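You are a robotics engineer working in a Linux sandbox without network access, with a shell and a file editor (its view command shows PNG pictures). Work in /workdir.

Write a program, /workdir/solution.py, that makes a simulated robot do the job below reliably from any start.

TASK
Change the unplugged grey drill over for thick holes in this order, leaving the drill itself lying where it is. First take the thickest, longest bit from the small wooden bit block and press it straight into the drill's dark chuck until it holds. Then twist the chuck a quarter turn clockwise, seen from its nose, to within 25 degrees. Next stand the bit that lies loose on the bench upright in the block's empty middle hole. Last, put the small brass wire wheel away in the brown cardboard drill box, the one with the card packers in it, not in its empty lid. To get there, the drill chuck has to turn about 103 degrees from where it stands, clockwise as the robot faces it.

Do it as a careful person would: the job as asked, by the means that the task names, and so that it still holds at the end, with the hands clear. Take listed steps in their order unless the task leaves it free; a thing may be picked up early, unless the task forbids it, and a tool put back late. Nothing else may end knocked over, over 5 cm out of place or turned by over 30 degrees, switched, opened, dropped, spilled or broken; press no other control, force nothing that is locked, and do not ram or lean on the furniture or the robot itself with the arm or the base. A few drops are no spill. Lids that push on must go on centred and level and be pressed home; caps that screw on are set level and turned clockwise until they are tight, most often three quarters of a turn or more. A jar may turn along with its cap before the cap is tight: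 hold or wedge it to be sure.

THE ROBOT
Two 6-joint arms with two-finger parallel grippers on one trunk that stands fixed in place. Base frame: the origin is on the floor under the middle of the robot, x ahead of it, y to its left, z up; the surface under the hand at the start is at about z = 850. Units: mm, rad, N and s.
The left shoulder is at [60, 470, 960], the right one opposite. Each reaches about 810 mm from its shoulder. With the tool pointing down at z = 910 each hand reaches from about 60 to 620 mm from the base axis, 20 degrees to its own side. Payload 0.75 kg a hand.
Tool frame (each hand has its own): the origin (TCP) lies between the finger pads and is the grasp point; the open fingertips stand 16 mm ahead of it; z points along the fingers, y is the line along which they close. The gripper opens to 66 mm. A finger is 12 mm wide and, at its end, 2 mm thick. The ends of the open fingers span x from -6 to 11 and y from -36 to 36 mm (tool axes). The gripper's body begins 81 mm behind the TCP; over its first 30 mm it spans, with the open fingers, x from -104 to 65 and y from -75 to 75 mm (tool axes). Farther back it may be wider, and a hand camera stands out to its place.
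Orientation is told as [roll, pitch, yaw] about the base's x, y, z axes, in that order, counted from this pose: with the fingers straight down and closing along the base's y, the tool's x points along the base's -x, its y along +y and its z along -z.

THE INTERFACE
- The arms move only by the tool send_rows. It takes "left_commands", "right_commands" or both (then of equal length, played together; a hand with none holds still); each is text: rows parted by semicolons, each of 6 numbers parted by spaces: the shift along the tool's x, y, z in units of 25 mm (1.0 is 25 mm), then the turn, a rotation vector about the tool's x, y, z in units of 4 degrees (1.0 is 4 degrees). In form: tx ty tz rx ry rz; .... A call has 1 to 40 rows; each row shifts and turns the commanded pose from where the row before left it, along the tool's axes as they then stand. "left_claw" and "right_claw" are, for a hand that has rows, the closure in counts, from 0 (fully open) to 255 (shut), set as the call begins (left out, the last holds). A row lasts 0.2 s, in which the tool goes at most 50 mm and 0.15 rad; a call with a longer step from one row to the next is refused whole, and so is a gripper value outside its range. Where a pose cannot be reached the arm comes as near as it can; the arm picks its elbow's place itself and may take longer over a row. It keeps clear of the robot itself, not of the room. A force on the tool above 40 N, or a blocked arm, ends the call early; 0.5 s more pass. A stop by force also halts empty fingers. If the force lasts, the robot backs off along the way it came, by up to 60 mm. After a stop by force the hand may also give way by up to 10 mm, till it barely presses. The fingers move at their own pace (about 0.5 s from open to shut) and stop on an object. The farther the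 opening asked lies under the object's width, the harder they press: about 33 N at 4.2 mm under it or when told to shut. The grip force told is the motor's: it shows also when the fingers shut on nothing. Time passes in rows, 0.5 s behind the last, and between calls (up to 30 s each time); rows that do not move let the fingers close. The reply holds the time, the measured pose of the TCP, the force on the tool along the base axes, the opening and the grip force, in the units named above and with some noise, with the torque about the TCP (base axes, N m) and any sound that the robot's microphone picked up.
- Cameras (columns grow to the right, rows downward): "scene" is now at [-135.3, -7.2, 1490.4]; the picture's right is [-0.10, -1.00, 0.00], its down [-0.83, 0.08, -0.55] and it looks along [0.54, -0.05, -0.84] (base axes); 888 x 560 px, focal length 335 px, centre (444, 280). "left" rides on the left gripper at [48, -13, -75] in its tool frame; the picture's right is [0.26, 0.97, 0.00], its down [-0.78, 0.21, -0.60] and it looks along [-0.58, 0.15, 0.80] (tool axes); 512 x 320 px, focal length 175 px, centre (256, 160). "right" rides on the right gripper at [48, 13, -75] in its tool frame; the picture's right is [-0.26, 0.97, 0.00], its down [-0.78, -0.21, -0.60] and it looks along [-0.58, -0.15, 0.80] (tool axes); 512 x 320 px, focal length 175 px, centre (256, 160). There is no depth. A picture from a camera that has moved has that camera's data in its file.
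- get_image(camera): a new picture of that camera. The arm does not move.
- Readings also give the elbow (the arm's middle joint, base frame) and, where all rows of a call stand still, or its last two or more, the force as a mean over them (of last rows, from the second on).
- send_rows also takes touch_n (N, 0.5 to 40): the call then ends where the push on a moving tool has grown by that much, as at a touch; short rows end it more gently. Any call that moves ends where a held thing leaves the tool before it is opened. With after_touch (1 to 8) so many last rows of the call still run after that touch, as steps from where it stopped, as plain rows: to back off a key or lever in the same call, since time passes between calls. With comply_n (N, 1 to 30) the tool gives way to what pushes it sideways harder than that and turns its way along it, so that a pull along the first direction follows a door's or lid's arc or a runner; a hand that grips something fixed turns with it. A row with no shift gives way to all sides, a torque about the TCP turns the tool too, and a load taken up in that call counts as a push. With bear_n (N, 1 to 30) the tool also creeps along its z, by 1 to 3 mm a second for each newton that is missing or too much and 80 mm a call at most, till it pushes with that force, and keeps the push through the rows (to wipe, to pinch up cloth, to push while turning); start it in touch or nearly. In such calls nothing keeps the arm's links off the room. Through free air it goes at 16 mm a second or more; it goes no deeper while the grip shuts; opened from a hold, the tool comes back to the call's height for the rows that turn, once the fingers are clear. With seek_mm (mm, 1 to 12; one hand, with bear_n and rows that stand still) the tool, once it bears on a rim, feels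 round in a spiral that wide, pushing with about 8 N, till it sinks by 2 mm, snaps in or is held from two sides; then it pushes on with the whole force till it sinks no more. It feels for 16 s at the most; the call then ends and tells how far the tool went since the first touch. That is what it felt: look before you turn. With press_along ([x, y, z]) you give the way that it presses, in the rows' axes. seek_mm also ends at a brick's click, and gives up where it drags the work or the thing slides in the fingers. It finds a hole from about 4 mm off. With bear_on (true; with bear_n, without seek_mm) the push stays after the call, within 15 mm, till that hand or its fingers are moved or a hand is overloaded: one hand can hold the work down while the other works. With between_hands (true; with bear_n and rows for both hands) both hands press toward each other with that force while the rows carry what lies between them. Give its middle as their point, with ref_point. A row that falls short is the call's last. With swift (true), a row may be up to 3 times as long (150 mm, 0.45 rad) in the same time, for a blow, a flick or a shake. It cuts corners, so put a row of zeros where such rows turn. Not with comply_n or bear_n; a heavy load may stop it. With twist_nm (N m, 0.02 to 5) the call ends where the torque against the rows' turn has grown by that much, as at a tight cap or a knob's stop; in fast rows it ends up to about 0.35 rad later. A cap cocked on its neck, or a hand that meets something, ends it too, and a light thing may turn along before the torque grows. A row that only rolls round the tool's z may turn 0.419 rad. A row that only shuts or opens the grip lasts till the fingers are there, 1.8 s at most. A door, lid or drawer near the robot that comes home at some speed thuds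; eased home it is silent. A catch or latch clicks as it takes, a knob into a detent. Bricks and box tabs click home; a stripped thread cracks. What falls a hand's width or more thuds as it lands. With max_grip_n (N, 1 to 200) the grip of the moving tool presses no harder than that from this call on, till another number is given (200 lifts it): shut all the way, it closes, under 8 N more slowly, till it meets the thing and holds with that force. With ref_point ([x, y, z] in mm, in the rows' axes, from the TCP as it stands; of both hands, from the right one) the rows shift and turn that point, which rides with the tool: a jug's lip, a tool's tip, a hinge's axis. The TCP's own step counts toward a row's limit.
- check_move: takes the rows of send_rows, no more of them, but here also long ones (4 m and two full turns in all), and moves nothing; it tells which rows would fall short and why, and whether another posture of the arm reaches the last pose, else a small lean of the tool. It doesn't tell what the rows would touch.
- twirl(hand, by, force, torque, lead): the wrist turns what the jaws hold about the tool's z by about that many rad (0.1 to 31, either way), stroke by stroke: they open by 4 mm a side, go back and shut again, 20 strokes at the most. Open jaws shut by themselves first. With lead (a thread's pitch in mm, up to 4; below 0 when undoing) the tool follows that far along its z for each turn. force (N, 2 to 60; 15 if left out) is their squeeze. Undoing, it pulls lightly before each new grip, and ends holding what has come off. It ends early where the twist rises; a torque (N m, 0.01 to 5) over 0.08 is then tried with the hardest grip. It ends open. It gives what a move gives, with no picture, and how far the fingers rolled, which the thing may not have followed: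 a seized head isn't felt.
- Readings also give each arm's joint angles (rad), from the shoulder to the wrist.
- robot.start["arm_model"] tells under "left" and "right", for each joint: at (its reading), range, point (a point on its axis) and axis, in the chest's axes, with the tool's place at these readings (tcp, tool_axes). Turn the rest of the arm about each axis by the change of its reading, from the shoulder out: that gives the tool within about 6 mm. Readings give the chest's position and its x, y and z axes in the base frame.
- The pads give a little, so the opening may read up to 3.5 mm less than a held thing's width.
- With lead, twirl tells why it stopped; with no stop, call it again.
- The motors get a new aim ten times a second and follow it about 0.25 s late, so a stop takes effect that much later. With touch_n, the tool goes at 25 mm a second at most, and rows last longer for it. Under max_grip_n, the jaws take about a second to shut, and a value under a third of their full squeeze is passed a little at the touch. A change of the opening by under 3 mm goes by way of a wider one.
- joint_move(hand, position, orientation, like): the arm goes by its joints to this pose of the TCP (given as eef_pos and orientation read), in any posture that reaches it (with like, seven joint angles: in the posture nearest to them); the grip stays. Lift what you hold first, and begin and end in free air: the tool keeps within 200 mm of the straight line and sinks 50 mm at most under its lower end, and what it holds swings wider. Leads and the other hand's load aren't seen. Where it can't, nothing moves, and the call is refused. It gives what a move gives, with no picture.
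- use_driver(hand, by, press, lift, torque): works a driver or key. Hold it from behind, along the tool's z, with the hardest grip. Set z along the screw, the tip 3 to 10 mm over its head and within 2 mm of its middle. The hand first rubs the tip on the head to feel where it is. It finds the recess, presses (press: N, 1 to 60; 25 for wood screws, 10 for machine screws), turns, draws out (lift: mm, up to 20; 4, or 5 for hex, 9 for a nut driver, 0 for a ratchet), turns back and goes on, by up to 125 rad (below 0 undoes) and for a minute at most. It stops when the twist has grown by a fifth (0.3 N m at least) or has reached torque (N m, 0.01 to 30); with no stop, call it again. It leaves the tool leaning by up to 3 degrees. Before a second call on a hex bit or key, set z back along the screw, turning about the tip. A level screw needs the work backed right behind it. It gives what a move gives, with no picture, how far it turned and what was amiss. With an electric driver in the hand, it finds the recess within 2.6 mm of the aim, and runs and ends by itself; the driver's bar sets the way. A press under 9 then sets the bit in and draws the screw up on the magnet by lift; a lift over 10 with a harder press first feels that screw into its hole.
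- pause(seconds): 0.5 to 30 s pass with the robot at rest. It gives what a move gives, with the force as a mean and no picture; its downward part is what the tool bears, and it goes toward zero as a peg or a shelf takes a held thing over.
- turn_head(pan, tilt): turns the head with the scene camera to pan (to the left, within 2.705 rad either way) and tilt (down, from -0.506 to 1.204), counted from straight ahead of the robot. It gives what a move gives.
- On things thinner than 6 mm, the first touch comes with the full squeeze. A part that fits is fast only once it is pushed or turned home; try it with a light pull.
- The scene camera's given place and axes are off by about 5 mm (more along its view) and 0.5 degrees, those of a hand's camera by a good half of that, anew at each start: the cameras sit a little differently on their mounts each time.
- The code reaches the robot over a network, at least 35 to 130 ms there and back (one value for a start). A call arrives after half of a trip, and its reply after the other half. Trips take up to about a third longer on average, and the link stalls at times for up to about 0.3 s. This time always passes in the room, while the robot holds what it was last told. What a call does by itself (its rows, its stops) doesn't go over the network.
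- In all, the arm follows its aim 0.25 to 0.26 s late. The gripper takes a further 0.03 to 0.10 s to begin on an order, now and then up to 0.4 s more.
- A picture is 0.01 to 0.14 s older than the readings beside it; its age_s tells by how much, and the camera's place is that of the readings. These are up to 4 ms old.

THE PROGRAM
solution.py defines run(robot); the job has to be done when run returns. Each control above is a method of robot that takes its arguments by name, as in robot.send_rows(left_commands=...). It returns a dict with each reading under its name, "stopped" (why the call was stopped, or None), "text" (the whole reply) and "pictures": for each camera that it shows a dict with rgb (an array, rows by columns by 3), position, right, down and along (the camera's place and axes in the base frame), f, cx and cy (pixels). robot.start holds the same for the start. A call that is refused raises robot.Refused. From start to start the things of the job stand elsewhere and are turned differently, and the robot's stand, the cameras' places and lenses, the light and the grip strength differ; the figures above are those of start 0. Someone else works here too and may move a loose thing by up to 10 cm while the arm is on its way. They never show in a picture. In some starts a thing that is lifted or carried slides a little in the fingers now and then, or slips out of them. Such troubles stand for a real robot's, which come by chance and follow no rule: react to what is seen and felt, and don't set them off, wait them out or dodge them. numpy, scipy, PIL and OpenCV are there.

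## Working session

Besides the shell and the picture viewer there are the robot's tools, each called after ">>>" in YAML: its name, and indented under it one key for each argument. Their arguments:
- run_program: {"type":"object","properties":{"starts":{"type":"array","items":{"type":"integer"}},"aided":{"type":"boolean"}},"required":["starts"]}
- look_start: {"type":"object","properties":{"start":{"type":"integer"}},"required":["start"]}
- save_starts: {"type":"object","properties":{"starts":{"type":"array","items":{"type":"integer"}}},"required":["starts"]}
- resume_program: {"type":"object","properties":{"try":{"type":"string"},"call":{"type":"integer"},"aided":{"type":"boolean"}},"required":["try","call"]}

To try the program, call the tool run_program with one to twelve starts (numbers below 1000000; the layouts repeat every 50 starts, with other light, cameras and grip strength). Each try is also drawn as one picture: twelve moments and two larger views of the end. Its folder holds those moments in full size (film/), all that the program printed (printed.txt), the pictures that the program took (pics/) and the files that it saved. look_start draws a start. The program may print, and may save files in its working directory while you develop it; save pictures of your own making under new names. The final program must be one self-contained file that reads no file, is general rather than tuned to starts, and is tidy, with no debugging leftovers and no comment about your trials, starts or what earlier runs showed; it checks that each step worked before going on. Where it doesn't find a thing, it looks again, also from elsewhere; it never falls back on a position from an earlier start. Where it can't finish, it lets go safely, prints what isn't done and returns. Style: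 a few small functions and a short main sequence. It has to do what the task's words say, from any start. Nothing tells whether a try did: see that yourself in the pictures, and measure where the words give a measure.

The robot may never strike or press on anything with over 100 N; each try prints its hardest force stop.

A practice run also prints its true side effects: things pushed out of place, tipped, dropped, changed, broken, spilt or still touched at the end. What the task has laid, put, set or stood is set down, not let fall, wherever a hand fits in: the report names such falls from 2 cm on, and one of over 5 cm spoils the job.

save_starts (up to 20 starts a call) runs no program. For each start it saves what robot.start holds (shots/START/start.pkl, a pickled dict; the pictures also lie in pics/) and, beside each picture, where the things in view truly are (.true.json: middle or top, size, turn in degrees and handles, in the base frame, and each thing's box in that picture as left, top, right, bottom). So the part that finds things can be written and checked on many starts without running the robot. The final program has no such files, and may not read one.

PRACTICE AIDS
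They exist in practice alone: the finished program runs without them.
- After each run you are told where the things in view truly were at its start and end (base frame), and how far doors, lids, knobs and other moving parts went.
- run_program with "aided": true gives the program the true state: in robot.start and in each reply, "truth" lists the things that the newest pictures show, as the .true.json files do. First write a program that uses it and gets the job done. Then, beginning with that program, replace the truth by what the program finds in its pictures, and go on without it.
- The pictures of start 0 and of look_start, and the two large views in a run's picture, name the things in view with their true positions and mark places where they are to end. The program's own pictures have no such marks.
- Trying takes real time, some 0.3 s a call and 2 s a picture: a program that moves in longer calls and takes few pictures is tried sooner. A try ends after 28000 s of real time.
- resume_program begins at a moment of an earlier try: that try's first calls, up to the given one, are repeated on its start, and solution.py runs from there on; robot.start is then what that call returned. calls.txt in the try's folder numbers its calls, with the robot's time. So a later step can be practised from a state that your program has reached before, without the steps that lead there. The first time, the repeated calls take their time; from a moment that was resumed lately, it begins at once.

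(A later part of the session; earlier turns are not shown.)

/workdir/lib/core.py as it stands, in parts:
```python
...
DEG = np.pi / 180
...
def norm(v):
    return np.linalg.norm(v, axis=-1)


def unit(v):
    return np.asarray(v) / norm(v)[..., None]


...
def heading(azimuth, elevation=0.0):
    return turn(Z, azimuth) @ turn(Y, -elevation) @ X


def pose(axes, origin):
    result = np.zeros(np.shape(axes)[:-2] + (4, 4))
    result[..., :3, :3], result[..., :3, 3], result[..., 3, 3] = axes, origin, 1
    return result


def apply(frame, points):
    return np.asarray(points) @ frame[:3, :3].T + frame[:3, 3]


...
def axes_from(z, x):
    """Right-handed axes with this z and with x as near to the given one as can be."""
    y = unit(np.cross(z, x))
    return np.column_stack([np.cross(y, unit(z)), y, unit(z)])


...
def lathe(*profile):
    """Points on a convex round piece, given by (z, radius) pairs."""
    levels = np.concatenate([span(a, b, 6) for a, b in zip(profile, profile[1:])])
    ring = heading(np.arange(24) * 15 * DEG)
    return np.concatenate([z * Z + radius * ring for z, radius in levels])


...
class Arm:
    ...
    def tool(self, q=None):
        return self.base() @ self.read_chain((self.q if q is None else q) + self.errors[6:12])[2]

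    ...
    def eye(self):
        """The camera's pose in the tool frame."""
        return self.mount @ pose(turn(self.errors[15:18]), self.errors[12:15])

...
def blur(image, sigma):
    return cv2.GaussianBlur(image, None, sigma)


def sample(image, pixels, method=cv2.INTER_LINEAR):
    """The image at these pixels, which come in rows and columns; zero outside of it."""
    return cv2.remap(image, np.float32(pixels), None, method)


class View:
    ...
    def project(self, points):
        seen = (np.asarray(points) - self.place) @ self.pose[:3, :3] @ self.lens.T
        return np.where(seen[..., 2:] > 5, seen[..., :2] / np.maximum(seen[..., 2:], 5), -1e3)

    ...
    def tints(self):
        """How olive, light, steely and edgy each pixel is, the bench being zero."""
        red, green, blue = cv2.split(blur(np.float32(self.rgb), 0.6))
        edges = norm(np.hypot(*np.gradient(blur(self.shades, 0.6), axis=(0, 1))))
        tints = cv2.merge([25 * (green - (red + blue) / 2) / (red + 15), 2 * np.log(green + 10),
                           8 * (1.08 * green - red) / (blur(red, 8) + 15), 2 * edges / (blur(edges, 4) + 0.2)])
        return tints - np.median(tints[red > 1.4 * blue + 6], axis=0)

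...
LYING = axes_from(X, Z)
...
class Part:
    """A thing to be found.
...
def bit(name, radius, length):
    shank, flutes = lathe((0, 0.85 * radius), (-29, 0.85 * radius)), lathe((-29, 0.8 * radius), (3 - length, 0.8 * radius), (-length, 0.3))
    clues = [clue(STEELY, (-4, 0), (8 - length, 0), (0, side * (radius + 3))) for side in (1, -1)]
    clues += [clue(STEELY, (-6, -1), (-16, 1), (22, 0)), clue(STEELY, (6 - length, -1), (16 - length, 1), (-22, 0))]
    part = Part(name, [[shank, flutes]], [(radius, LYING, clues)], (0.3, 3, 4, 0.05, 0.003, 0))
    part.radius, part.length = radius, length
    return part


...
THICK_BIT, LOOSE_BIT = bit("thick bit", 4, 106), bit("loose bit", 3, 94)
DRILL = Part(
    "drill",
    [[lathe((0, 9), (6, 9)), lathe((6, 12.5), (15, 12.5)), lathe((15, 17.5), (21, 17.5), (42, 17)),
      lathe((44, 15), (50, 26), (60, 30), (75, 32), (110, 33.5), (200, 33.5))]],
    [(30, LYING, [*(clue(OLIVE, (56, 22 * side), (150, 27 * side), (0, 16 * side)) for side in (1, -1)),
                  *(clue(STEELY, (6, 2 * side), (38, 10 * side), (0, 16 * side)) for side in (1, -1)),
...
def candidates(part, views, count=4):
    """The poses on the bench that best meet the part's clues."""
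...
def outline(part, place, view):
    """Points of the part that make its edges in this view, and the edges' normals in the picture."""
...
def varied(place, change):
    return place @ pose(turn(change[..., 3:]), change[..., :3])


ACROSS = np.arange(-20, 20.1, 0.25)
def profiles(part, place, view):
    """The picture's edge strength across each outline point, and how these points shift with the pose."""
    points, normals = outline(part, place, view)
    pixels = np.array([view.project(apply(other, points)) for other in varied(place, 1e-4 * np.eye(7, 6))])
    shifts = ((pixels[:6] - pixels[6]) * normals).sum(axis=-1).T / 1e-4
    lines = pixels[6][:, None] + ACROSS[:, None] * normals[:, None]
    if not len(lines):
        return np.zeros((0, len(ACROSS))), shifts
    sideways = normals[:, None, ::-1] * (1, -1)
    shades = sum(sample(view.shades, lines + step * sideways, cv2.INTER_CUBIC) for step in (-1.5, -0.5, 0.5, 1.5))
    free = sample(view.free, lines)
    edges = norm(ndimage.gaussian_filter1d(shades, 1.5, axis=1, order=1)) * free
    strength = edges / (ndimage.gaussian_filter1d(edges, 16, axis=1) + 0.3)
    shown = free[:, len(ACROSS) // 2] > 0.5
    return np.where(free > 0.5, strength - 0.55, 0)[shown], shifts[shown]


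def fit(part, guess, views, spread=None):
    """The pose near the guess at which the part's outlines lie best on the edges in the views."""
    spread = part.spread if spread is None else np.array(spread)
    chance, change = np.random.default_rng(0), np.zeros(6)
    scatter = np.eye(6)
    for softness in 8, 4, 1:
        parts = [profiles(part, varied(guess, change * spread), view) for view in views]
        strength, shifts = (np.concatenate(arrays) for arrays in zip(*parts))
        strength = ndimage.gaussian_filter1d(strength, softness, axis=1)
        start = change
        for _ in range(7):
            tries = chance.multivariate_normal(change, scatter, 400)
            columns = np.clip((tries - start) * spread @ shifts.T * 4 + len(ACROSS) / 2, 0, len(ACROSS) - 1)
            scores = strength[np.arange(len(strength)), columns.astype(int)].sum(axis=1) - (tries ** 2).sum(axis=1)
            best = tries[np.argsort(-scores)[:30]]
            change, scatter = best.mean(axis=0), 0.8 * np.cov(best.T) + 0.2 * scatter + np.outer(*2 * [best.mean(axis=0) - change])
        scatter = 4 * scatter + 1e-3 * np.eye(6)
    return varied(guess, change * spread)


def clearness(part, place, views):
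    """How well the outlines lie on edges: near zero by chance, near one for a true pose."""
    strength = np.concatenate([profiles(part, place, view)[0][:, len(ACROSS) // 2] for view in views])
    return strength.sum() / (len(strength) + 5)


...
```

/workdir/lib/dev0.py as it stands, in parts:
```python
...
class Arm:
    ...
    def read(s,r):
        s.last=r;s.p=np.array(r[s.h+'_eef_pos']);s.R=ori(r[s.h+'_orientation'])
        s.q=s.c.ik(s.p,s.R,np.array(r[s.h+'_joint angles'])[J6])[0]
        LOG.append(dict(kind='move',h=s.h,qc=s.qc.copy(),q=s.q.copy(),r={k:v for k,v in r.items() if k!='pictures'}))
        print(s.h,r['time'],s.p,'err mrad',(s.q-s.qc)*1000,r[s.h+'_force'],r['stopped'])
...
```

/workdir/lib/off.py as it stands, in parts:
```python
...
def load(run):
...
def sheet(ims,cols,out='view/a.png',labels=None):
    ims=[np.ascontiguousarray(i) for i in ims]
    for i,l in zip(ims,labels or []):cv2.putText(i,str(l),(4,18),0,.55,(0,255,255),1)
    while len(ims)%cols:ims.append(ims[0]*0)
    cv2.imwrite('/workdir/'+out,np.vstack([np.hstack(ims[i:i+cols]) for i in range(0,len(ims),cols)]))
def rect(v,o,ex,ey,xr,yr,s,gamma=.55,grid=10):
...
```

View /workdir/view/a.png

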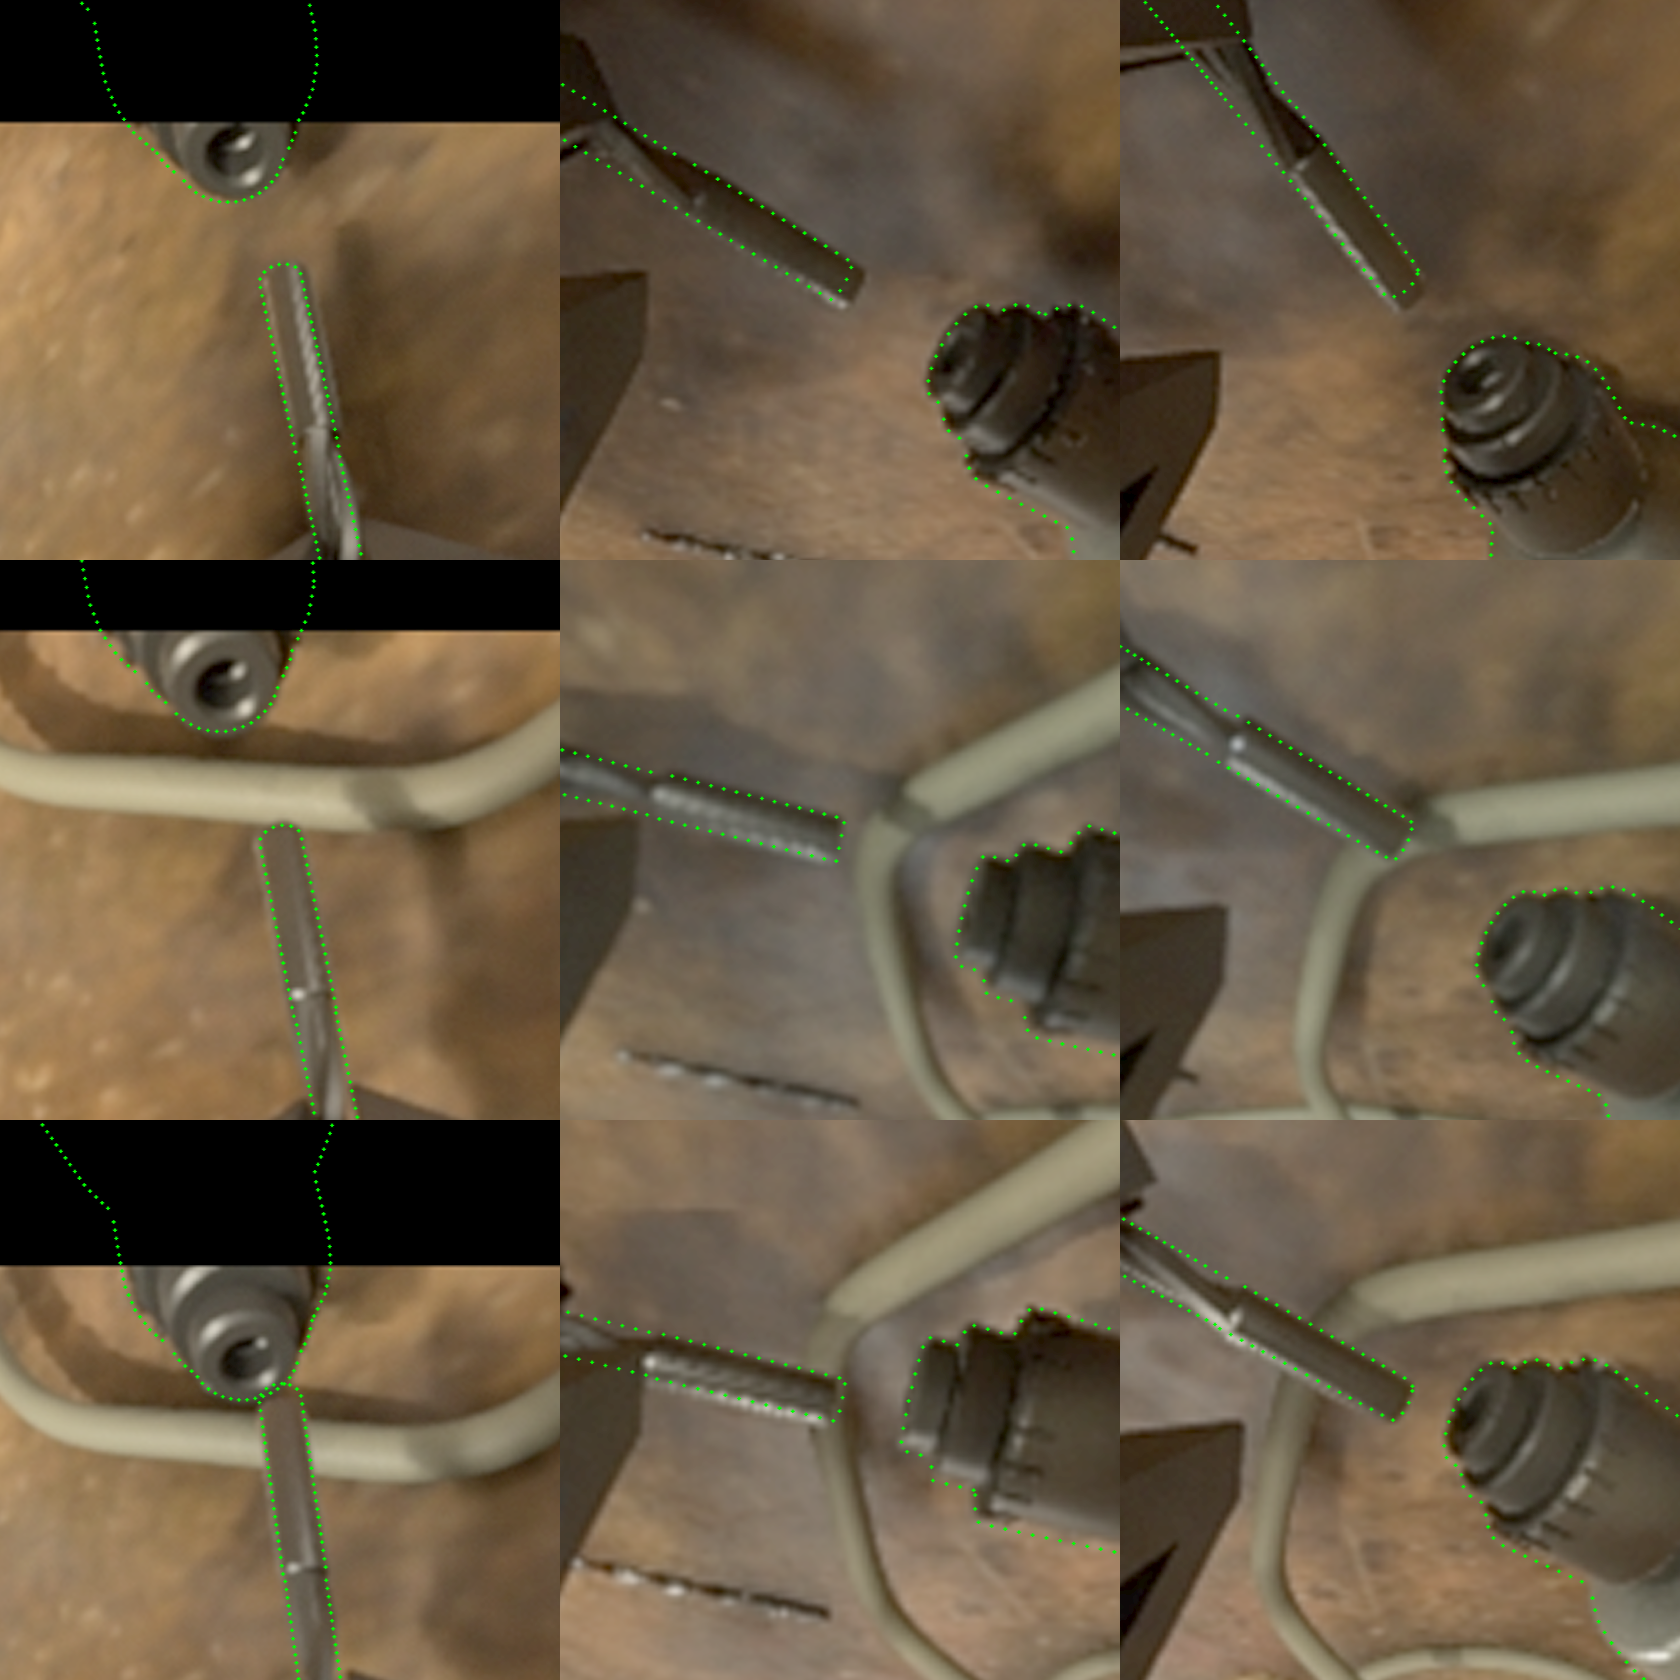

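```bash
cd /workdir && cat > /tmp/w.py <<'E'
import sys,time;sys.path.insert(0,'/workdir/lib')
from off import *
np.set_printoptions(precision=2)
ims=[]
for r in ('019_start0','019_start9','019_start14'):
  rig,D=load(r);T=D['truth0'];V=rig.views;R=rig.right
  d0=fit(DRILL,candidates(DRILL,V[:11],1)[0][1],V[:11])
  sh=heading(0,40*DEG);g=R.tool(V[15].q)@pose(axes_from(sh,-Z),58*sh)
  W=V[15:18];o=[]
  for rad in (3.2,3.4,3.6,3.8,4,4.2,4.4):
    B=Part('',[[lathe((0,rad),(-29,rad))]],[],(4,2,5,.08,.03,0));b=fit(B,g,W);o.append(clearness(B,b,W))
    if rad==3.8:b0=b
  print(np.array(o))
  for v in W:
    d=fit(DRILL,d0,[v],(2,2,2,.01,.01,0));row=[]
    for p,xr in((b0,(-40,10)),(d,(-10,60))):
      row.append(rect(v,p[:3,3],p[:3,2],unit(np.cross(p[:3,2],p[:3,3]-v.place)),xr,(-21,21),7,.5,0))
      for y in ((-4,4) if p is b0 else (-17,-12.5,-9,9,12.5,17)):row[-1][int((y+21)*7),::9]=(0,255,0)
      for x in ((0,-30) if p is b0 else (0,6,15,21,42)):row[-1][::9,int((x-xr[0])*7)]=(0,255,0)
    ims.append(np.hstack(row))
  k=[i for i,v in enumerate(V) if v.tag and v.tag[0]=='show']
  if k:
    sh=heading(0,30*DEG);g=R.tool(V[k[0]].q)@pose(axes_from(sh,-Z),50*sh+[1,0,12.5]);W=[V[i] for i in k];o=[]
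    for rad in (2.2,2.4,2.6,2.8,3,3.2,3.4):
      B=Part('',[[lathe((0,rad),(-27,rad))]],[],(4,2,5,.08,.03,0));b=fit(B,g,W);o.append(clearness(B,b,W))
    print('medium',np.array(o))
sheet(ims,2)
E
timeout 300 python3 /tmp/w.py
```

```text
[0.84 0.7  0.76 0.64 0.64 0.59 0.51]
medium [0.74 0.78 0.77 0.74 0.73 0.66 0.54]
[0.48 0.54 0.63 0.64 0.61 0.53 0.43]
[0.82 0.72 0.7  0.8  0.73 0.64 0.47]
```

View /workdir/view/a.png

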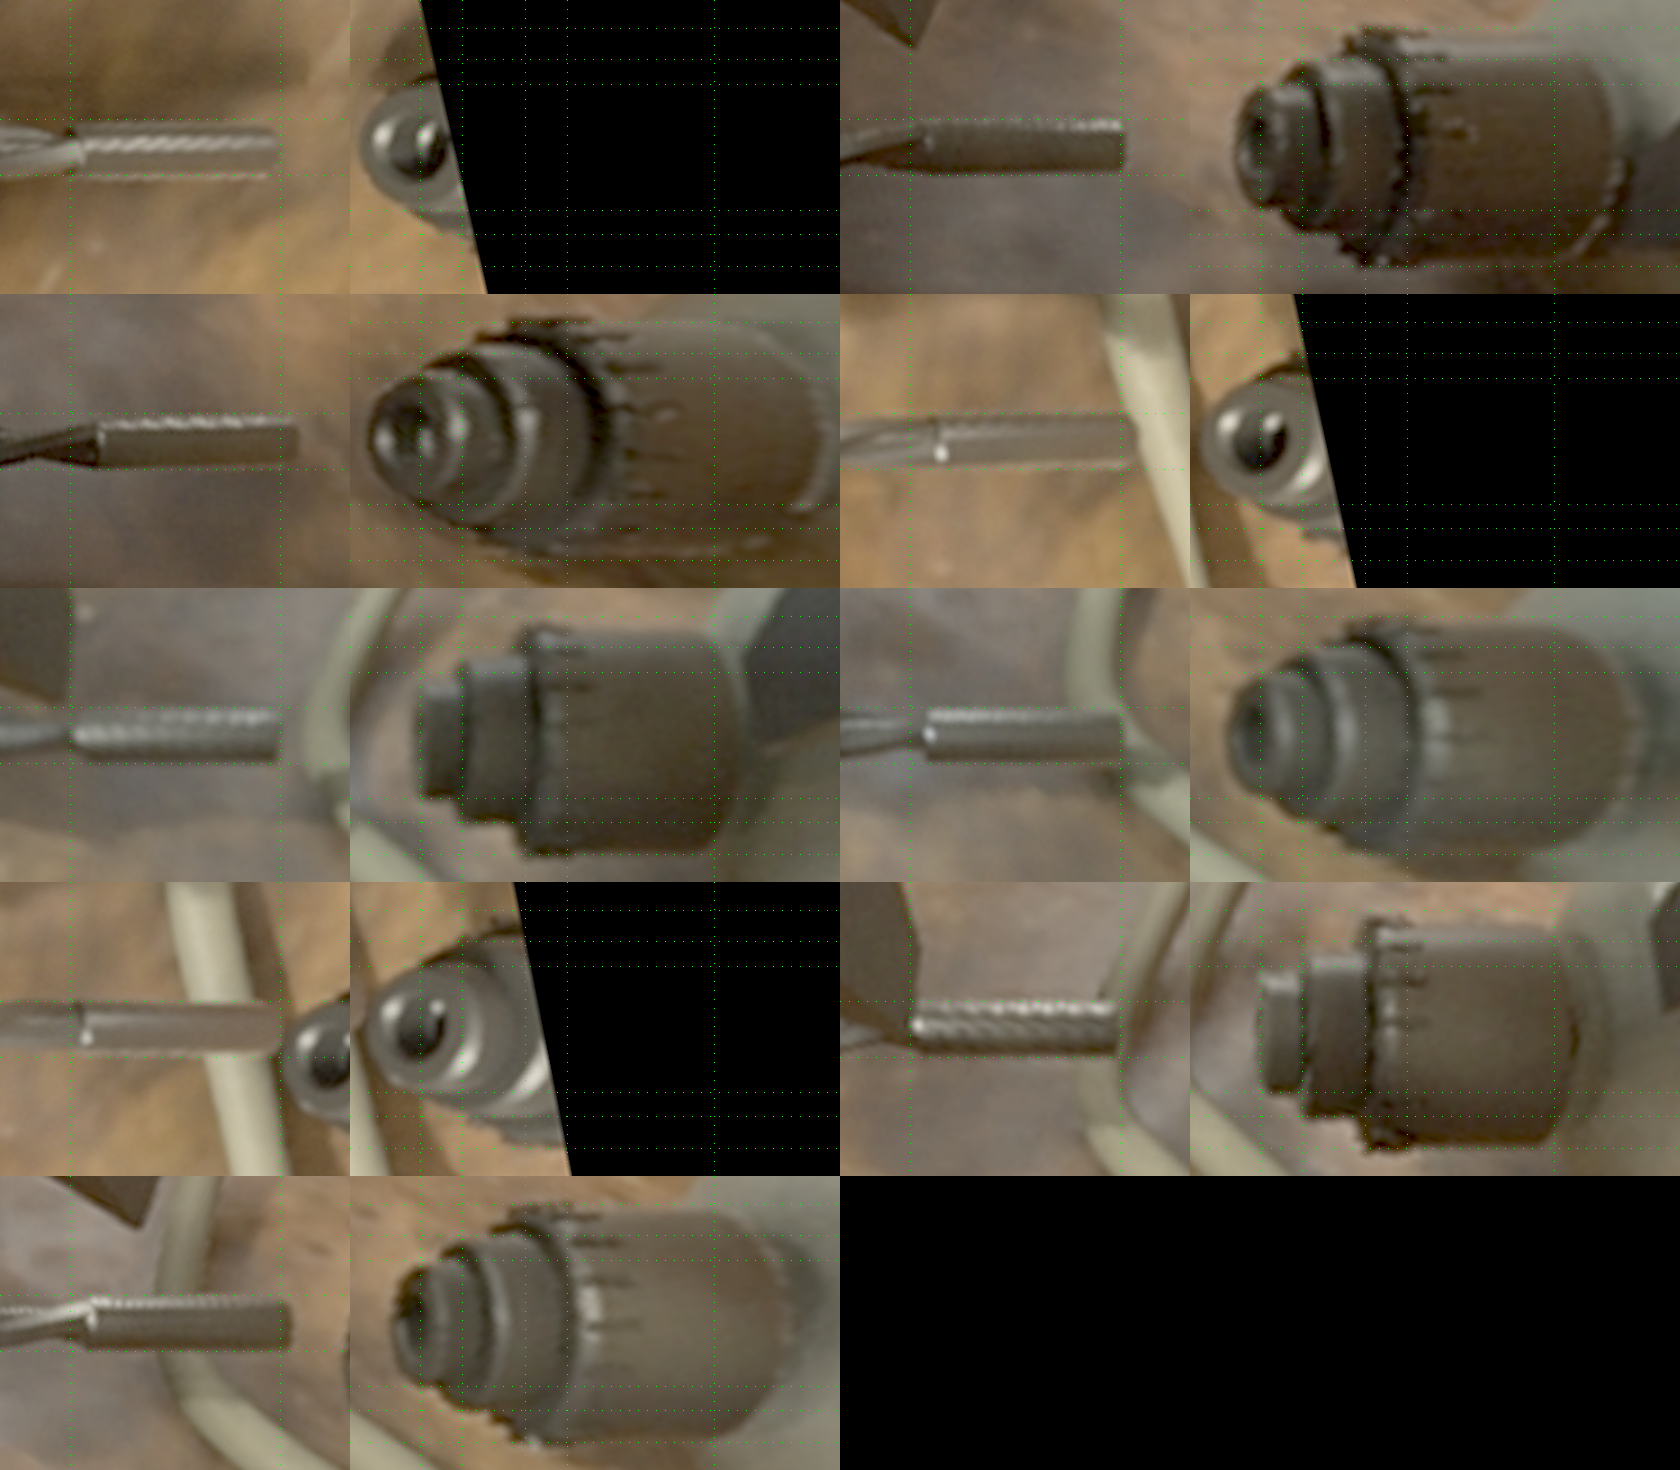

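```bash
cd /workdir && cat > /tmp/w.py <<'E'
import sys,time,copy;sys.path.insert(0,'/workdir/lib')
from off import *
import core
np.set_printoptions(precision=2)
def mk(mode):
  def profiles(part, place, view):
    points, normals = outline(part, place, view)
    pixels = np.array([view.project(apply(other, points)) for other in varied(place, 1e-4 * np.eye(7, 6))])
    shifts = ((pixels[:6] - pixels[6]) * normals).sum(axis=-1).T / 1e-4
    lines = pixels[6][:, None] + ACROSS[:, None] * normals[:, None]
    if not len(lines): return np.zeros((0, len(ACROSS))), shifts
    sideways = normals[:, None, ::-1] * (1, -1)
    shades = sum(sample(view.shades, lines + step * sideways, cv2.INTER_CUBIC) for step in (-1.5, -0.5, 0.5, 1.5))
    free = sample(view.free, lines);G=ndimage.gaussian_filter1d
    g=G(shades, 1.5, axis=1, order=1)*free[...,None]
    N=lambda e,f=.3:e/(G(np.abs(e),16,axis=1)+f)
    if mode==0: s=N(norm(g))-.55
    if mode==1: s=.5*N(np.abs(g[...,0]))+.5*N(norm(g[...,1:]))-.5
    if mode==2: s=.4*N(np.abs(g[...,0]))+.6*N(g[...,1]+g[...,2],.5)-.2
    if mode==3: s=N(g[...,1]+g[...,2],.5)
    if mode==4: s=.4*N(np.abs(g[...,0]))+.6*N(g[...,1],.3)-.2
    if mode==5: s=.6*N(norm(g))+.4*N(g[...,1],.3)-.33
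    shown = free[:, len(ACROSS) // 2] > 0.5
    return np.where(free > 0.5, s, 0)[shown], shifts[shown]
  return profiles
data=[load(r) for r in ('019_start0','019_start9','019_start14')]
for mode in range(6):
 core.profiles=mk(mode);print('mode',mode)
 for rig,D in data:
  V=rig.views;R=rig.right
  def car(v):
    w=copy.copy(v);w.free=v.free;w.pose=np.linalg.inv(R.tool(v.hands[1][1]))@v.pose;return w
  sh=heading(0,40*DEG);g=pose(axes_from(sh,-Z),58*sh)
  W=[car(v) for v in V[15:20]];o=[]
  for rad in (2.8,3,3.2,3.4,3.6,3.8,4,4.2,4.4):
    B=Part('',[[lathe((0,rad),(-29,rad))]],[],(4,2,5,.08,.03,0));b=fit(B,g,W);o.append(clearness(B,b,W))
  B=Part('',[[lathe((0,3.8),(-29,3.8))]],[],(4,2,5,.08,.03,0));b=fit(B,g,W)
  e=[]
  for v in W:
    s,sh_=core.profiles(B,b,v);a=b[:3,:3].T@unit(np.cross(b[:3,2],b[:3,3]-v.place));ds=np.arange(-3,3,.05)
    c=np.clip(np.outer(ds,sh_[:,:3]@a)*4+len(ACROSS)/2,0,160).astype(int);e.append(ds[s[np.arange(len(s)),c].sum(1).argmax()])
  print(np.array(o),np.array(e),apply(np.linalg.inv(g),b[:3,3]))
E
timeout 500 python3 /tmp/w.py
```

```text
mode 0
[0.75 0.69 0.56 0.57 0.54 0.56 0.48 0.4  0.3 ] [-0.8  -0.05 -0.05 -0.25 -0.15] [-4.58  1.24  4.87]
[0.46 0.44 0.45 0.47 0.53 0.54 0.49 0.45 0.39] [ 0.8   0.35  0.1  -0.25 -0.05] [-5.04  1.72  3.44]
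[0.62 0.62 0.66 0.71 0.61 0.65 0.61 0.51 0.41] [-0.1  -0.1  -0.05  0.1  -0.05] [2.23 2.96 4.79]
mode 1
[0.59 0.54 0.44 0.47 0.46 0.46 0.38 0.3  0.22] [-0.8  -0.05  0.2  -0.1  -0.2 ] [-4.59  1.3   4.85]
[0.36 0.34 0.35 0.38 0.42 0.4  0.38 0.32 0.25] [-0.05  0.35 -0.05 -0.2  -0.7 ] [-4.67  0.74  3.37]
[0.49 0.53 0.5  0.57 0.6  0.52 0.49 0.4  0.3 ] [-0.05 -0.1  -0.05  0.25 -0.05] [2.28 2.58 4.69]
mode 2
[0.49 0.48 0.41 0.41 0.45 0.44 0.42 0.37 0.33] [-0.1 -0.1  0.1 -0.2  0.6] [1.52 2.09 1.1 ]
[0.52 0.52 0.48 0.45 0.4  0.39 0.38 0.38 0.35] [-0.1   0.5   0.1  -0.25  0.25] [-4.52  0.46  3.78]
[0.55 0.59 0.56 0.46 0.41 0.42 0.42 0.41 0.37] [-0.05 -0.1  -0.05  0.45 -0.05] [ 2.48  1.4  -0.45]
mode 3
[0.59 0.62 0.62 0.57 0.46 0.52 0.47 0.47 0.43] [-0.4   0.25  0.1  -0.2   0.35] [1.6  1.76 1.1 ]
[0.68 0.68 0.71 0.67 0.59 0.49 0.53 0.54 0.55] [-0.75  0.15 -0.4   0.1   0.5 ] [-3.11 -0.    2.86]
[0.71 0.77 0.76 0.72 0.63 0.59 0.58 0.56 0.53] [ 0.1   0.15 -0.25  0.2  -0.1 ] [ 4.14  0.95 -1.9 ]
mode 4
[0.51 0.5  0.45 0.41 0.37 0.42 0.42 0.4  0.35] [ 0.15 -0.2   0.25 -0.05 -0.2 ] [-4.94  1.18  0.77]
[0.52 0.5  0.5  0.47 0.42 0.41 0.39 0.36 0.32] [-0.05  0.35  0.1  -0.25  0.25] [-4.58  0.5   3.56]
[0.52 0.54 0.51 0.46 0.44 0.44 0.41 0.37 0.34] [-0.05 -0.1  -0.05  0.45 -0.1 ] [ 2.58  0.92 -0.6 ]
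mode 5
[0.49 0.48 0.46 0.48 0.47 0.48 0.45 0.41 0.38] [-0.85 -0.2   0.3   0.15 -0.2 ] [-4.7   1.21  0.65]
[0.52 0.5  0.49 0.46 0.47 0.46 0.45 0.43 0.41] [-0.05  0.35  0.1  -0.1   0.15] [-4.54  0.58  3.36]
[0.52 0.56 0.53 0.49 0.5  0.53 0.52 0.44 0.39] [-0.05 -0.3  -0.05  0.25 -0.05] [ 2.18  2.33 -0.3 ]
```

```bash
cd /workdir && python3 - <<'E'
s=open('src/30_parts.py').read()
a=s.index("def fit(");b=s.index("def clearness")
s=s[:a]+'''def climb(score, best, scatter):
    """The peak of a rugged score near best: by drawing ever closer tries, then along each axis."""
    chance = np.random.default_rng(0)
    for _ in range(8):
        tries = chance.multivariate_normal(best, scatter, 300)
        steps = tries[np.argsort(-score(tries))[:25]] - best
        best, scatter = best + steps.mean(axis=0), 0.8 * steps.T @ steps / len(steps) + 0.2 * scatter
    for axis in np.eye(len(best)):
        tries = best + np.outer(np.linspace(-1.3, 1.3, 81) ** 3, axis)
        best = tries[score(tries).argmax()]
    return best


def fit(part, guess, views, spread=None):
    """The pose near the guess at which the part's outlines lie best on the edges in the views."""
    def score(tries):
        columns = np.clip((tries - change) * spread @ shifts.T * 4 + len(ACROSS) / 2, 0, len(ACROSS) - 1)
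        return strength[np.arange(len(strength)), columns.astype(int)].sum(axis=1) - 0.5 * norm(tries) ** 2

    spread, change = part.spread if spread is None else np.array(spread), np.zeros(6)
    for softness, scatter in (8, 1), (3, 0.1), (1, 0.01):
        strength, shifts = map(np.concatenate, zip(*(profiles(part, varied(guess, change * spread), view) for view in views)))
        strength = ndimage.gaussian_filter1d(strength, softness, axis=1)
        change = climb(score, change, scatter * np.eye(6))
    return varied(guess, change * spread)


'''+s[b:]
open('src/30_parts.py','w').write(s)
s=open('/tmp/w.py').read()
a=s.index("    if mode==1");b=s.index("    shown =")
s=s[:a]+'''    e=norm(g);out=ndimage.uniform_filter1d(e,12,axis=1);out=np.roll(out,-11,1)
    if mode==1: s=2*e/(G(e,6,axis=1)+2*out+.6)-.55
    if mode==2: s=2*e/(G(e,4,axis=1)+4*out+.6)-.4
    if mode==3: s=(1.4*e+.6*g[...,1])/(G(e,6,axis=1)+2*out+.6)-.4
    if mode==4: s=.6*N(norm(g))+.4*N(g[...,1],.3)-.33
    if mode==5: s=(1.4*e+.6*g[...,1]+.6*g[...,2])/(G(e,6,axis=1)+2*out+.6)-.4
'''+s[b:]
s=s.replace("V[15:20]","V[15:18]")
open('/tmp/w.py','w').write(s)
E
cat src/[0-8]*.py > lib/core.py;timeout 500 python3 /tmp/w.py
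```

```text
mode 0
[0.89 0.91 0.82 0.86 0.73 0.68 0.64 0.66 0.62] [-0.05 -0.2   0.1 ] [-5.23  2.1   0.98]
[0.52 0.52 0.51 0.53 0.56 0.61 0.59 0.44 0.41] [ 0.1   0.1  -0.15] [-4.95  0.57 -0.52]
[0.62 0.8  0.83 0.64 0.77 0.8  0.76 0.62 0.48] [-0.05 -0.1  -0.05] [ 2.23  2.54 -0.07]
mode 1
[0.57 0.64 0.61 0.65 0.59 0.56 0.51 0.58 0.54] [-0.05 -0.2   0.1 ] [-5.25  2.09  1.19]
[0.25 0.22 0.22 0.31 0.4  0.47 0.48 0.44 0.31] [-0.05  0.3  -0.15] [-4.89  0.56 -0.3 ]
[0.37 0.47 0.5  0.41 0.57 0.55 0.51 0.53 0.39] [-0.1  -0.1  -0.05] [2.15 2.86 4.86]
mode 2
[0.4  0.45 0.44 0.49 0.46 0.43 0.41 0.45 0.43] [-0.05 -0.2   0.1 ] [-5.09  2.08  1.06]
[0.19 0.16 0.18 0.21 0.31 0.36 0.38 0.36 0.27] [-0.05  0.1  -0.2 ] [-4.94  0.56 -0.22]
[0.29 0.32 0.33 0.29 0.41 0.48 0.51 0.39 0.33] [-0.05 -0.1  -0.05] [2.12 3.   2.15]
mode 3
[0.37 0.43 0.44 0.47 0.43 0.42 0.41 0.45 0.41] [-0.05 -0.2   0.1 ] [-5.17  2.02  1.12]
[0.27 0.27 0.27 0.28 0.33 0.38 0.39 0.38 0.29] [-0.05  0.1  -0.2 ] [-4.91  0.41  1.74]
[0.28 0.33 0.32 0.29 0.4  0.47 0.48 0.4  0.29] [-0.05 -0.1  -0.05] [ 2.29  2.5  -0.1 ]
mode 4
[0.52 0.58 0.61 0.61 0.53 0.5  0.49 0.5  0.46] [-0.9 -0.1  0.3] [-4.59  1.12  0.63]
[0.57 0.56 0.53 0.51 0.51 0.52 0.51 0.45 0.4 ] [-0.05  0.15 -0.2 ] [-4.96  0.45  1.82]
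[0.55 0.57 0.55 0.52 0.54 0.57 0.56 0.48 0.37] [ 0.15 -0.1  -0.05] [ 2.25  2.43 -0.06]
mode 5
[0.35 0.42 0.46 0.47 0.41 0.39 0.4  0.44 0.42] [-0.05 -0.2   0.35] [-5.21  2.03  1.15]
[0.34 0.35 0.34 0.33 0.36 0.4  0.41 0.37 0.35] [-0.05  0.1  -0.2 ] [-4.94  0.55  1.74]
[0.34 0.36 0.35 0.32 0.4  0.48 0.49 0.44 0.32] [-0.05 -0.1  -0.05] [2.3  2.59 0.09]
```

```bash
cd /workdir && python3 - <<'E'
s=open('src/30_parts.py').read()
a=s.index("    edges = norm(ndimage");b=s.index("def climb")
s=s[:a]+'''    slopes = ndimage.gaussian_filter1d(shades, 1.5, axis=1, order=1) * free[..., None]
    edges, reddening = norm(slopes), slopes[..., 1]
    outside = np.roll(ndimage.uniform_filter1d(edges, 12, axis=1), -11, axis=1)
    strength = (1.4 * edges + 0.6 * reddening) / (ndimage.gaussian_filter1d(edges, 6, axis=1) + 2 * outside + 0.6)
    shown = free[:, len(ACROSS) // 2] > 0.5
    return np.where(free > 0.5, strength - 0.35, 0)[shown], shifts[shown]


'''+s[b:]
s=s.replace("lathe((0, 0.85 * radius), (-29, 0.85 * radius)), lathe((-29, 0.8 * radius), (3 - length, 0.8 * radius)","lathe((0, 0.97 * radius), (-29, 0.97 * radius)), lathe((-29, 0.9 * radius), (3 - length, 0.9 * radius)")
open('src/30_parts.py','w').write(s)
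E
cat src/[0-8]*.py > lib/core.py
cat > /tmp/w.py <<'E'
import sys,time,copy;sys.path.insert(0,'/workdir/lib')
from off import *
np.set_printoptions(precision=2)
S=[]
for r in ('019_start0','019_start9','019_start14'):
  rig,D=load(r);V=rig.views;d0=fit(DRILL,candidates(DRILL,V[:11],1)[0][1],V[:11])
  S+=[(d0,V[:11]),(d0,V[15:18])]
def mk(p):
  r1,z1,r2,z2,r3,r4,z3,r5,r6,r7,r8=p
  return Part('',[[lathe((0,r1),(z1,r1)),lathe((z1,r2),(z2,r2)),lathe((z2,r3),(20,r3)),lathe((20,r4),(z3,r4)),lathe((z3,15),(z3+6,r5),(60,r6),(75,r7),(110,r8),(190,r8))]],[],(1,1,1.5,.01,.01,0))
p=np.array([8.6,6,12,15,17,16.3,44,26,30,32,33.5])
for it in range(3):
  P=mk(p);S=[(fit(P,d,W),W) for d,W in S]
  def sc(p):
    P=mk(p);return np.mean([clearness(P,d,W) for d,W in S])
  for i in range(len(p)):
    ds=np.array([-1,-.5,0,.5,1])*(1 if it<2 else .6);y=[sc(p+d*np.eye(len(p))[i]) for d in ds];c=np.polyfit(ds,y,2)
    p[i]+=np.clip(-c[1]/2/c[0],-1,1) if c[0]<0 else ds[np.argmax(y)]
  print(p,sc(p),[S[i][0][:3,3]-S[i+1][0][:3,3] for i in (0,2,4)])
E
timeout 550 python3 /tmp/w.py
```

```text
[ 8.68  6.62 12.16 15.72 16.89 16.37 43.   26.16 29.63 31.47 33.94] 0.5579285 [array([-1.17,  1.06, -0.68]), array([-0.83,  0.4 , -0.1 ]), array([-0.96,  0.3 ,  0.41])]
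[ 8.68  6.49 12.14 15.65 16.8  16.39 42.85 26.26 29.67 31.16 34.  ] 0.56549627 [array([-0.6 ,  0.65, -0.6 ]), array([-0.23, -0.29, -0.37]), array([0.27, 0.06, 0.54])]
[ 8.7   6.46 12.12 15.51 16.77 16.36 42.92 26.35 29.72 31.29 34.02] 0.567508 [array([-0.68,  0.71, -0.34]), array([-0.06, -0.43,  0.06]), array([ 0.06, -0.08,  0.65])]
```

```bash
cd /workdir && python3 - <<'E'
s=open('src/30_parts.py').read()
a=s.index("    [[lathe((0, 9)");b=s.index("    [(30, LYING")
s=s[:a]+'''    [[*CHUCK, lathe((43, 15), (49, 26.3), (60, 29.7), (110, 34), (200, 34))]],
'''+s[b:]
s=s.replace("DRILL = Part(","CHUCK = [lathe((0, 8.7), (6.5, 8.7)), lathe((6.5, 12.1), (15.5, 12.1)), lathe((15.5, 16.7), (43, 16.3))]\nDRILL = Part(")
open('src/30_parts.py','w').write(s)
E
cat src/[0-8]*.py > lib/core.py
cat > /tmp/v.py <<'E'
import sys,time;sys.path.insert(0,'/workdir/lib')
from off import *
ims=[]
for r,I in (('012_start4',(0,10,11)),('012_start26',(0,4,10)),('019_start14',(0,3,8))):
  rig,D=load(r)
  for i in I:
    v=rig.views[i];t=v.tints;c=(slice(40,360),slice(200,712)) if i==0 else slice(None)
    f=lambda m,lo,hi:cv2.applyColorMap(np.uint8(np.clip((m-lo)/(hi-lo),0,1)*255),cv2.COLORMAP_JET)[c]
    ims.append(cv2.resize(np.hstack([f(t[...,0],-1,2),f(t[...,2],-1,2)]),None,fx=.6,fy=.6))
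sheet(ims,3)
E
python3 /tmp/v.py
```

```text
(no output)
```

View /workdir/view/a.png

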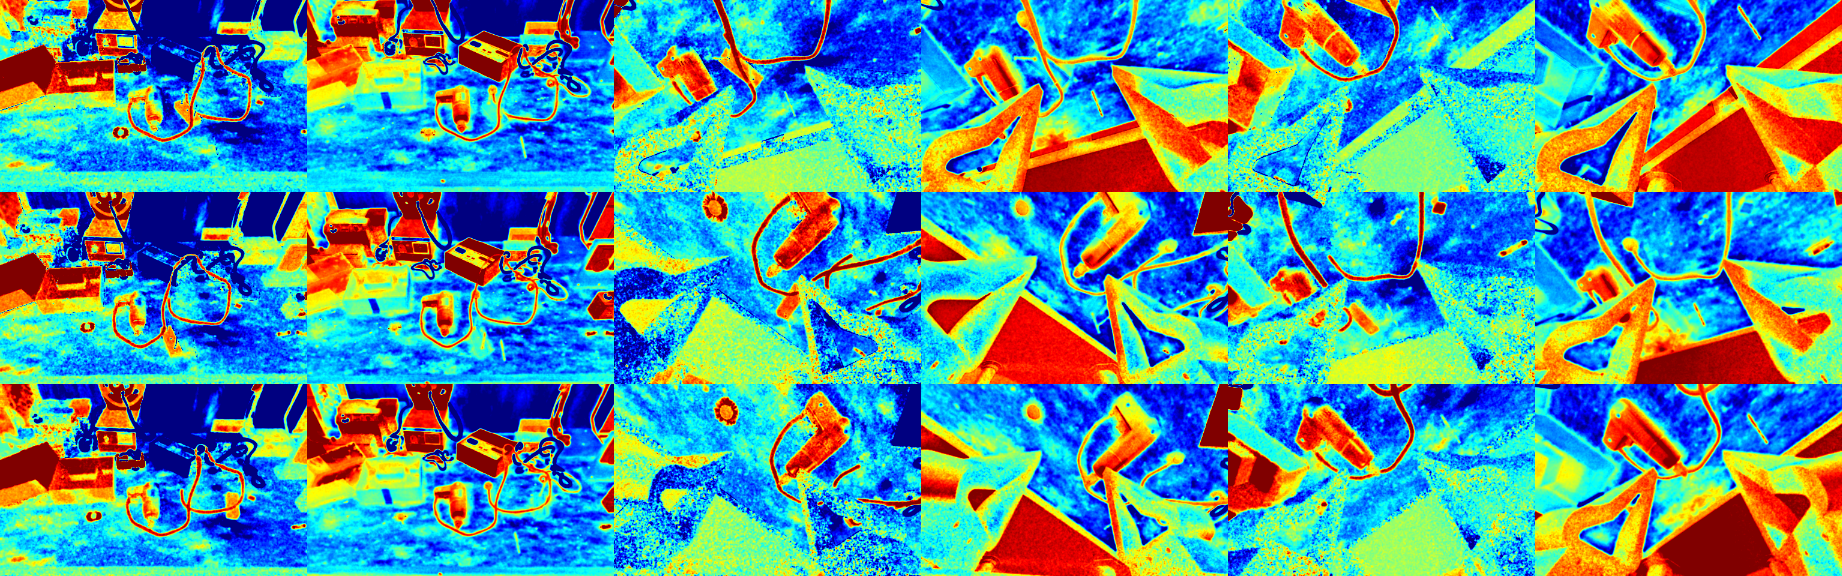

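```bash
cd /workdir && cat > /tmp/v.py <<'E'
import sys,time;sys.path.insert(0,'/workdir/lib')
from off import *
ims=[]
CELL=5
G=np.float32(np.mgrid[150:850:CELL,-650:650:CELL,855:1060:CELL].transpose(1,2,3,0))
for r in ('012_start4','012_start26','012_start6','012_start18','012_start16','012_start45'):
  rig,D=load(r);t=time.time()
  seen=0;clear=0
  for v in rig.views[:15]:
    px=v.project(G.reshape(len(G),-1,3))
    th=cv2.dilate(np.maximum(v.tints[...,0],v.tints[...,2]),np.ones((2,2)))
    f=sample(v.free,px)>.5
    seen=seen+f;clear=clear+f*np.clip((1.0-sample(th,px))*2.5,0,1)
  occ=((seen>=2)&(clear<.95)).reshape(G.shape[:3])
  H=(occ*G[...,2]).max(2);print(time.time()-t)
  im=cv2.applyColorMap(np.uint8(np.clip((H-840)/220,0,1)*255)[::-1,::-1].copy(),cv2.COLORMAP_TURBO)
  ims.append(cv2.resize(im,None,fx=3,fy=3,interpolation=0))
sheet(ims,2)
E
python3 /tmp/v.py
```

```text
1.3929808139801025
1.0478301048278809
1.1413288116455078
1.1840715408325195
1.1894652843475342
1.1266674995422363
```

View /workdir/view/a.png

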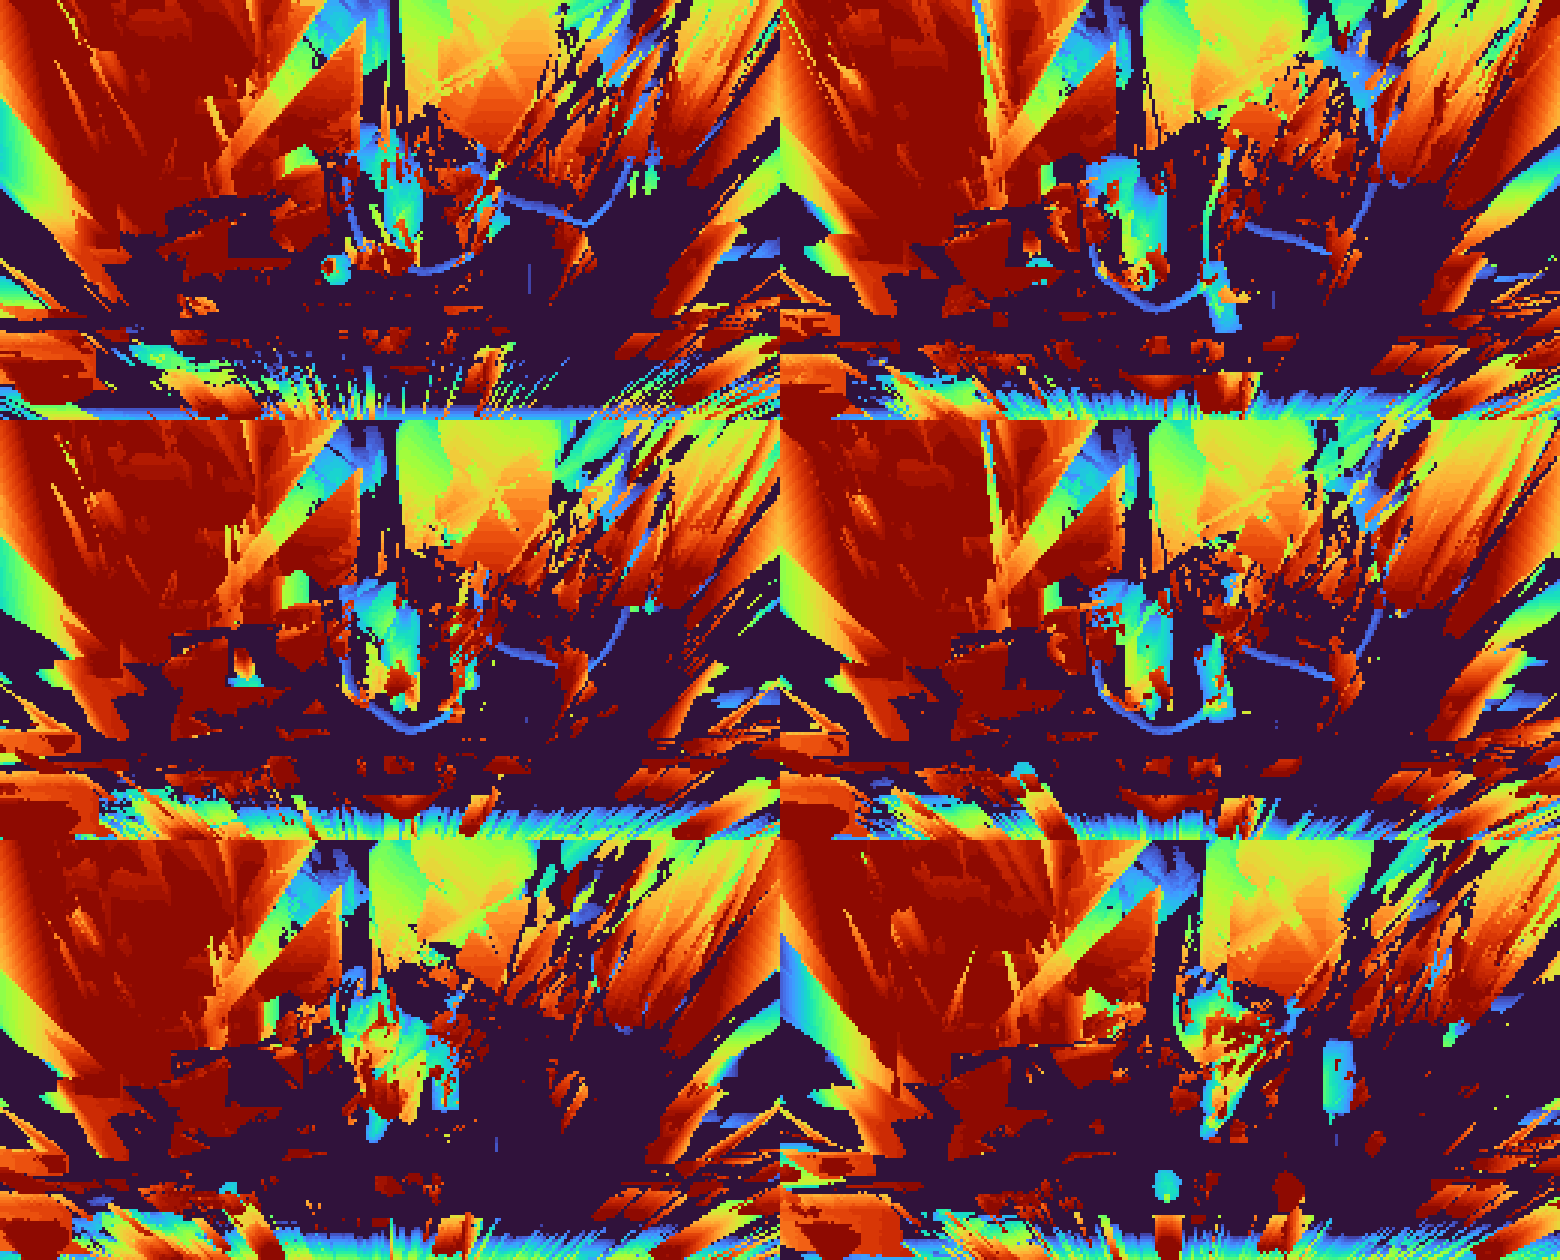

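```bash
cd /workdir && python3 - <<'E'
s=open('/tmp/v.py').read()
s=s.replace("th=cv2.dilate(np.maximum(v.tints[...,0],v.tints[...,2]),np.ones((2,2)))","th=cv2.dilate(np.minimum(blur(v.tints[...,0],.7),v.tints[...,2]+.3),np.ones((3,3)))")
s=s.replace("    H=","  H=").replace("  H=(occ","  lab=ndimage.label(ndimage.binary_dilation(occ),np.ones((3,3,3)))[0];occ&=np.isin(lab,lab[:,:,:2])\n  H=(occ").replace("seen>=2","seen>=3")
open('/tmp/v.py','w').write(s)
E
python3 /tmp/v.py
```

```text
1.4693450927734375
1.3211712837219238
1.2767183780670166
1.2109522819519043
1.4886126518249512
1.145383358001709
```

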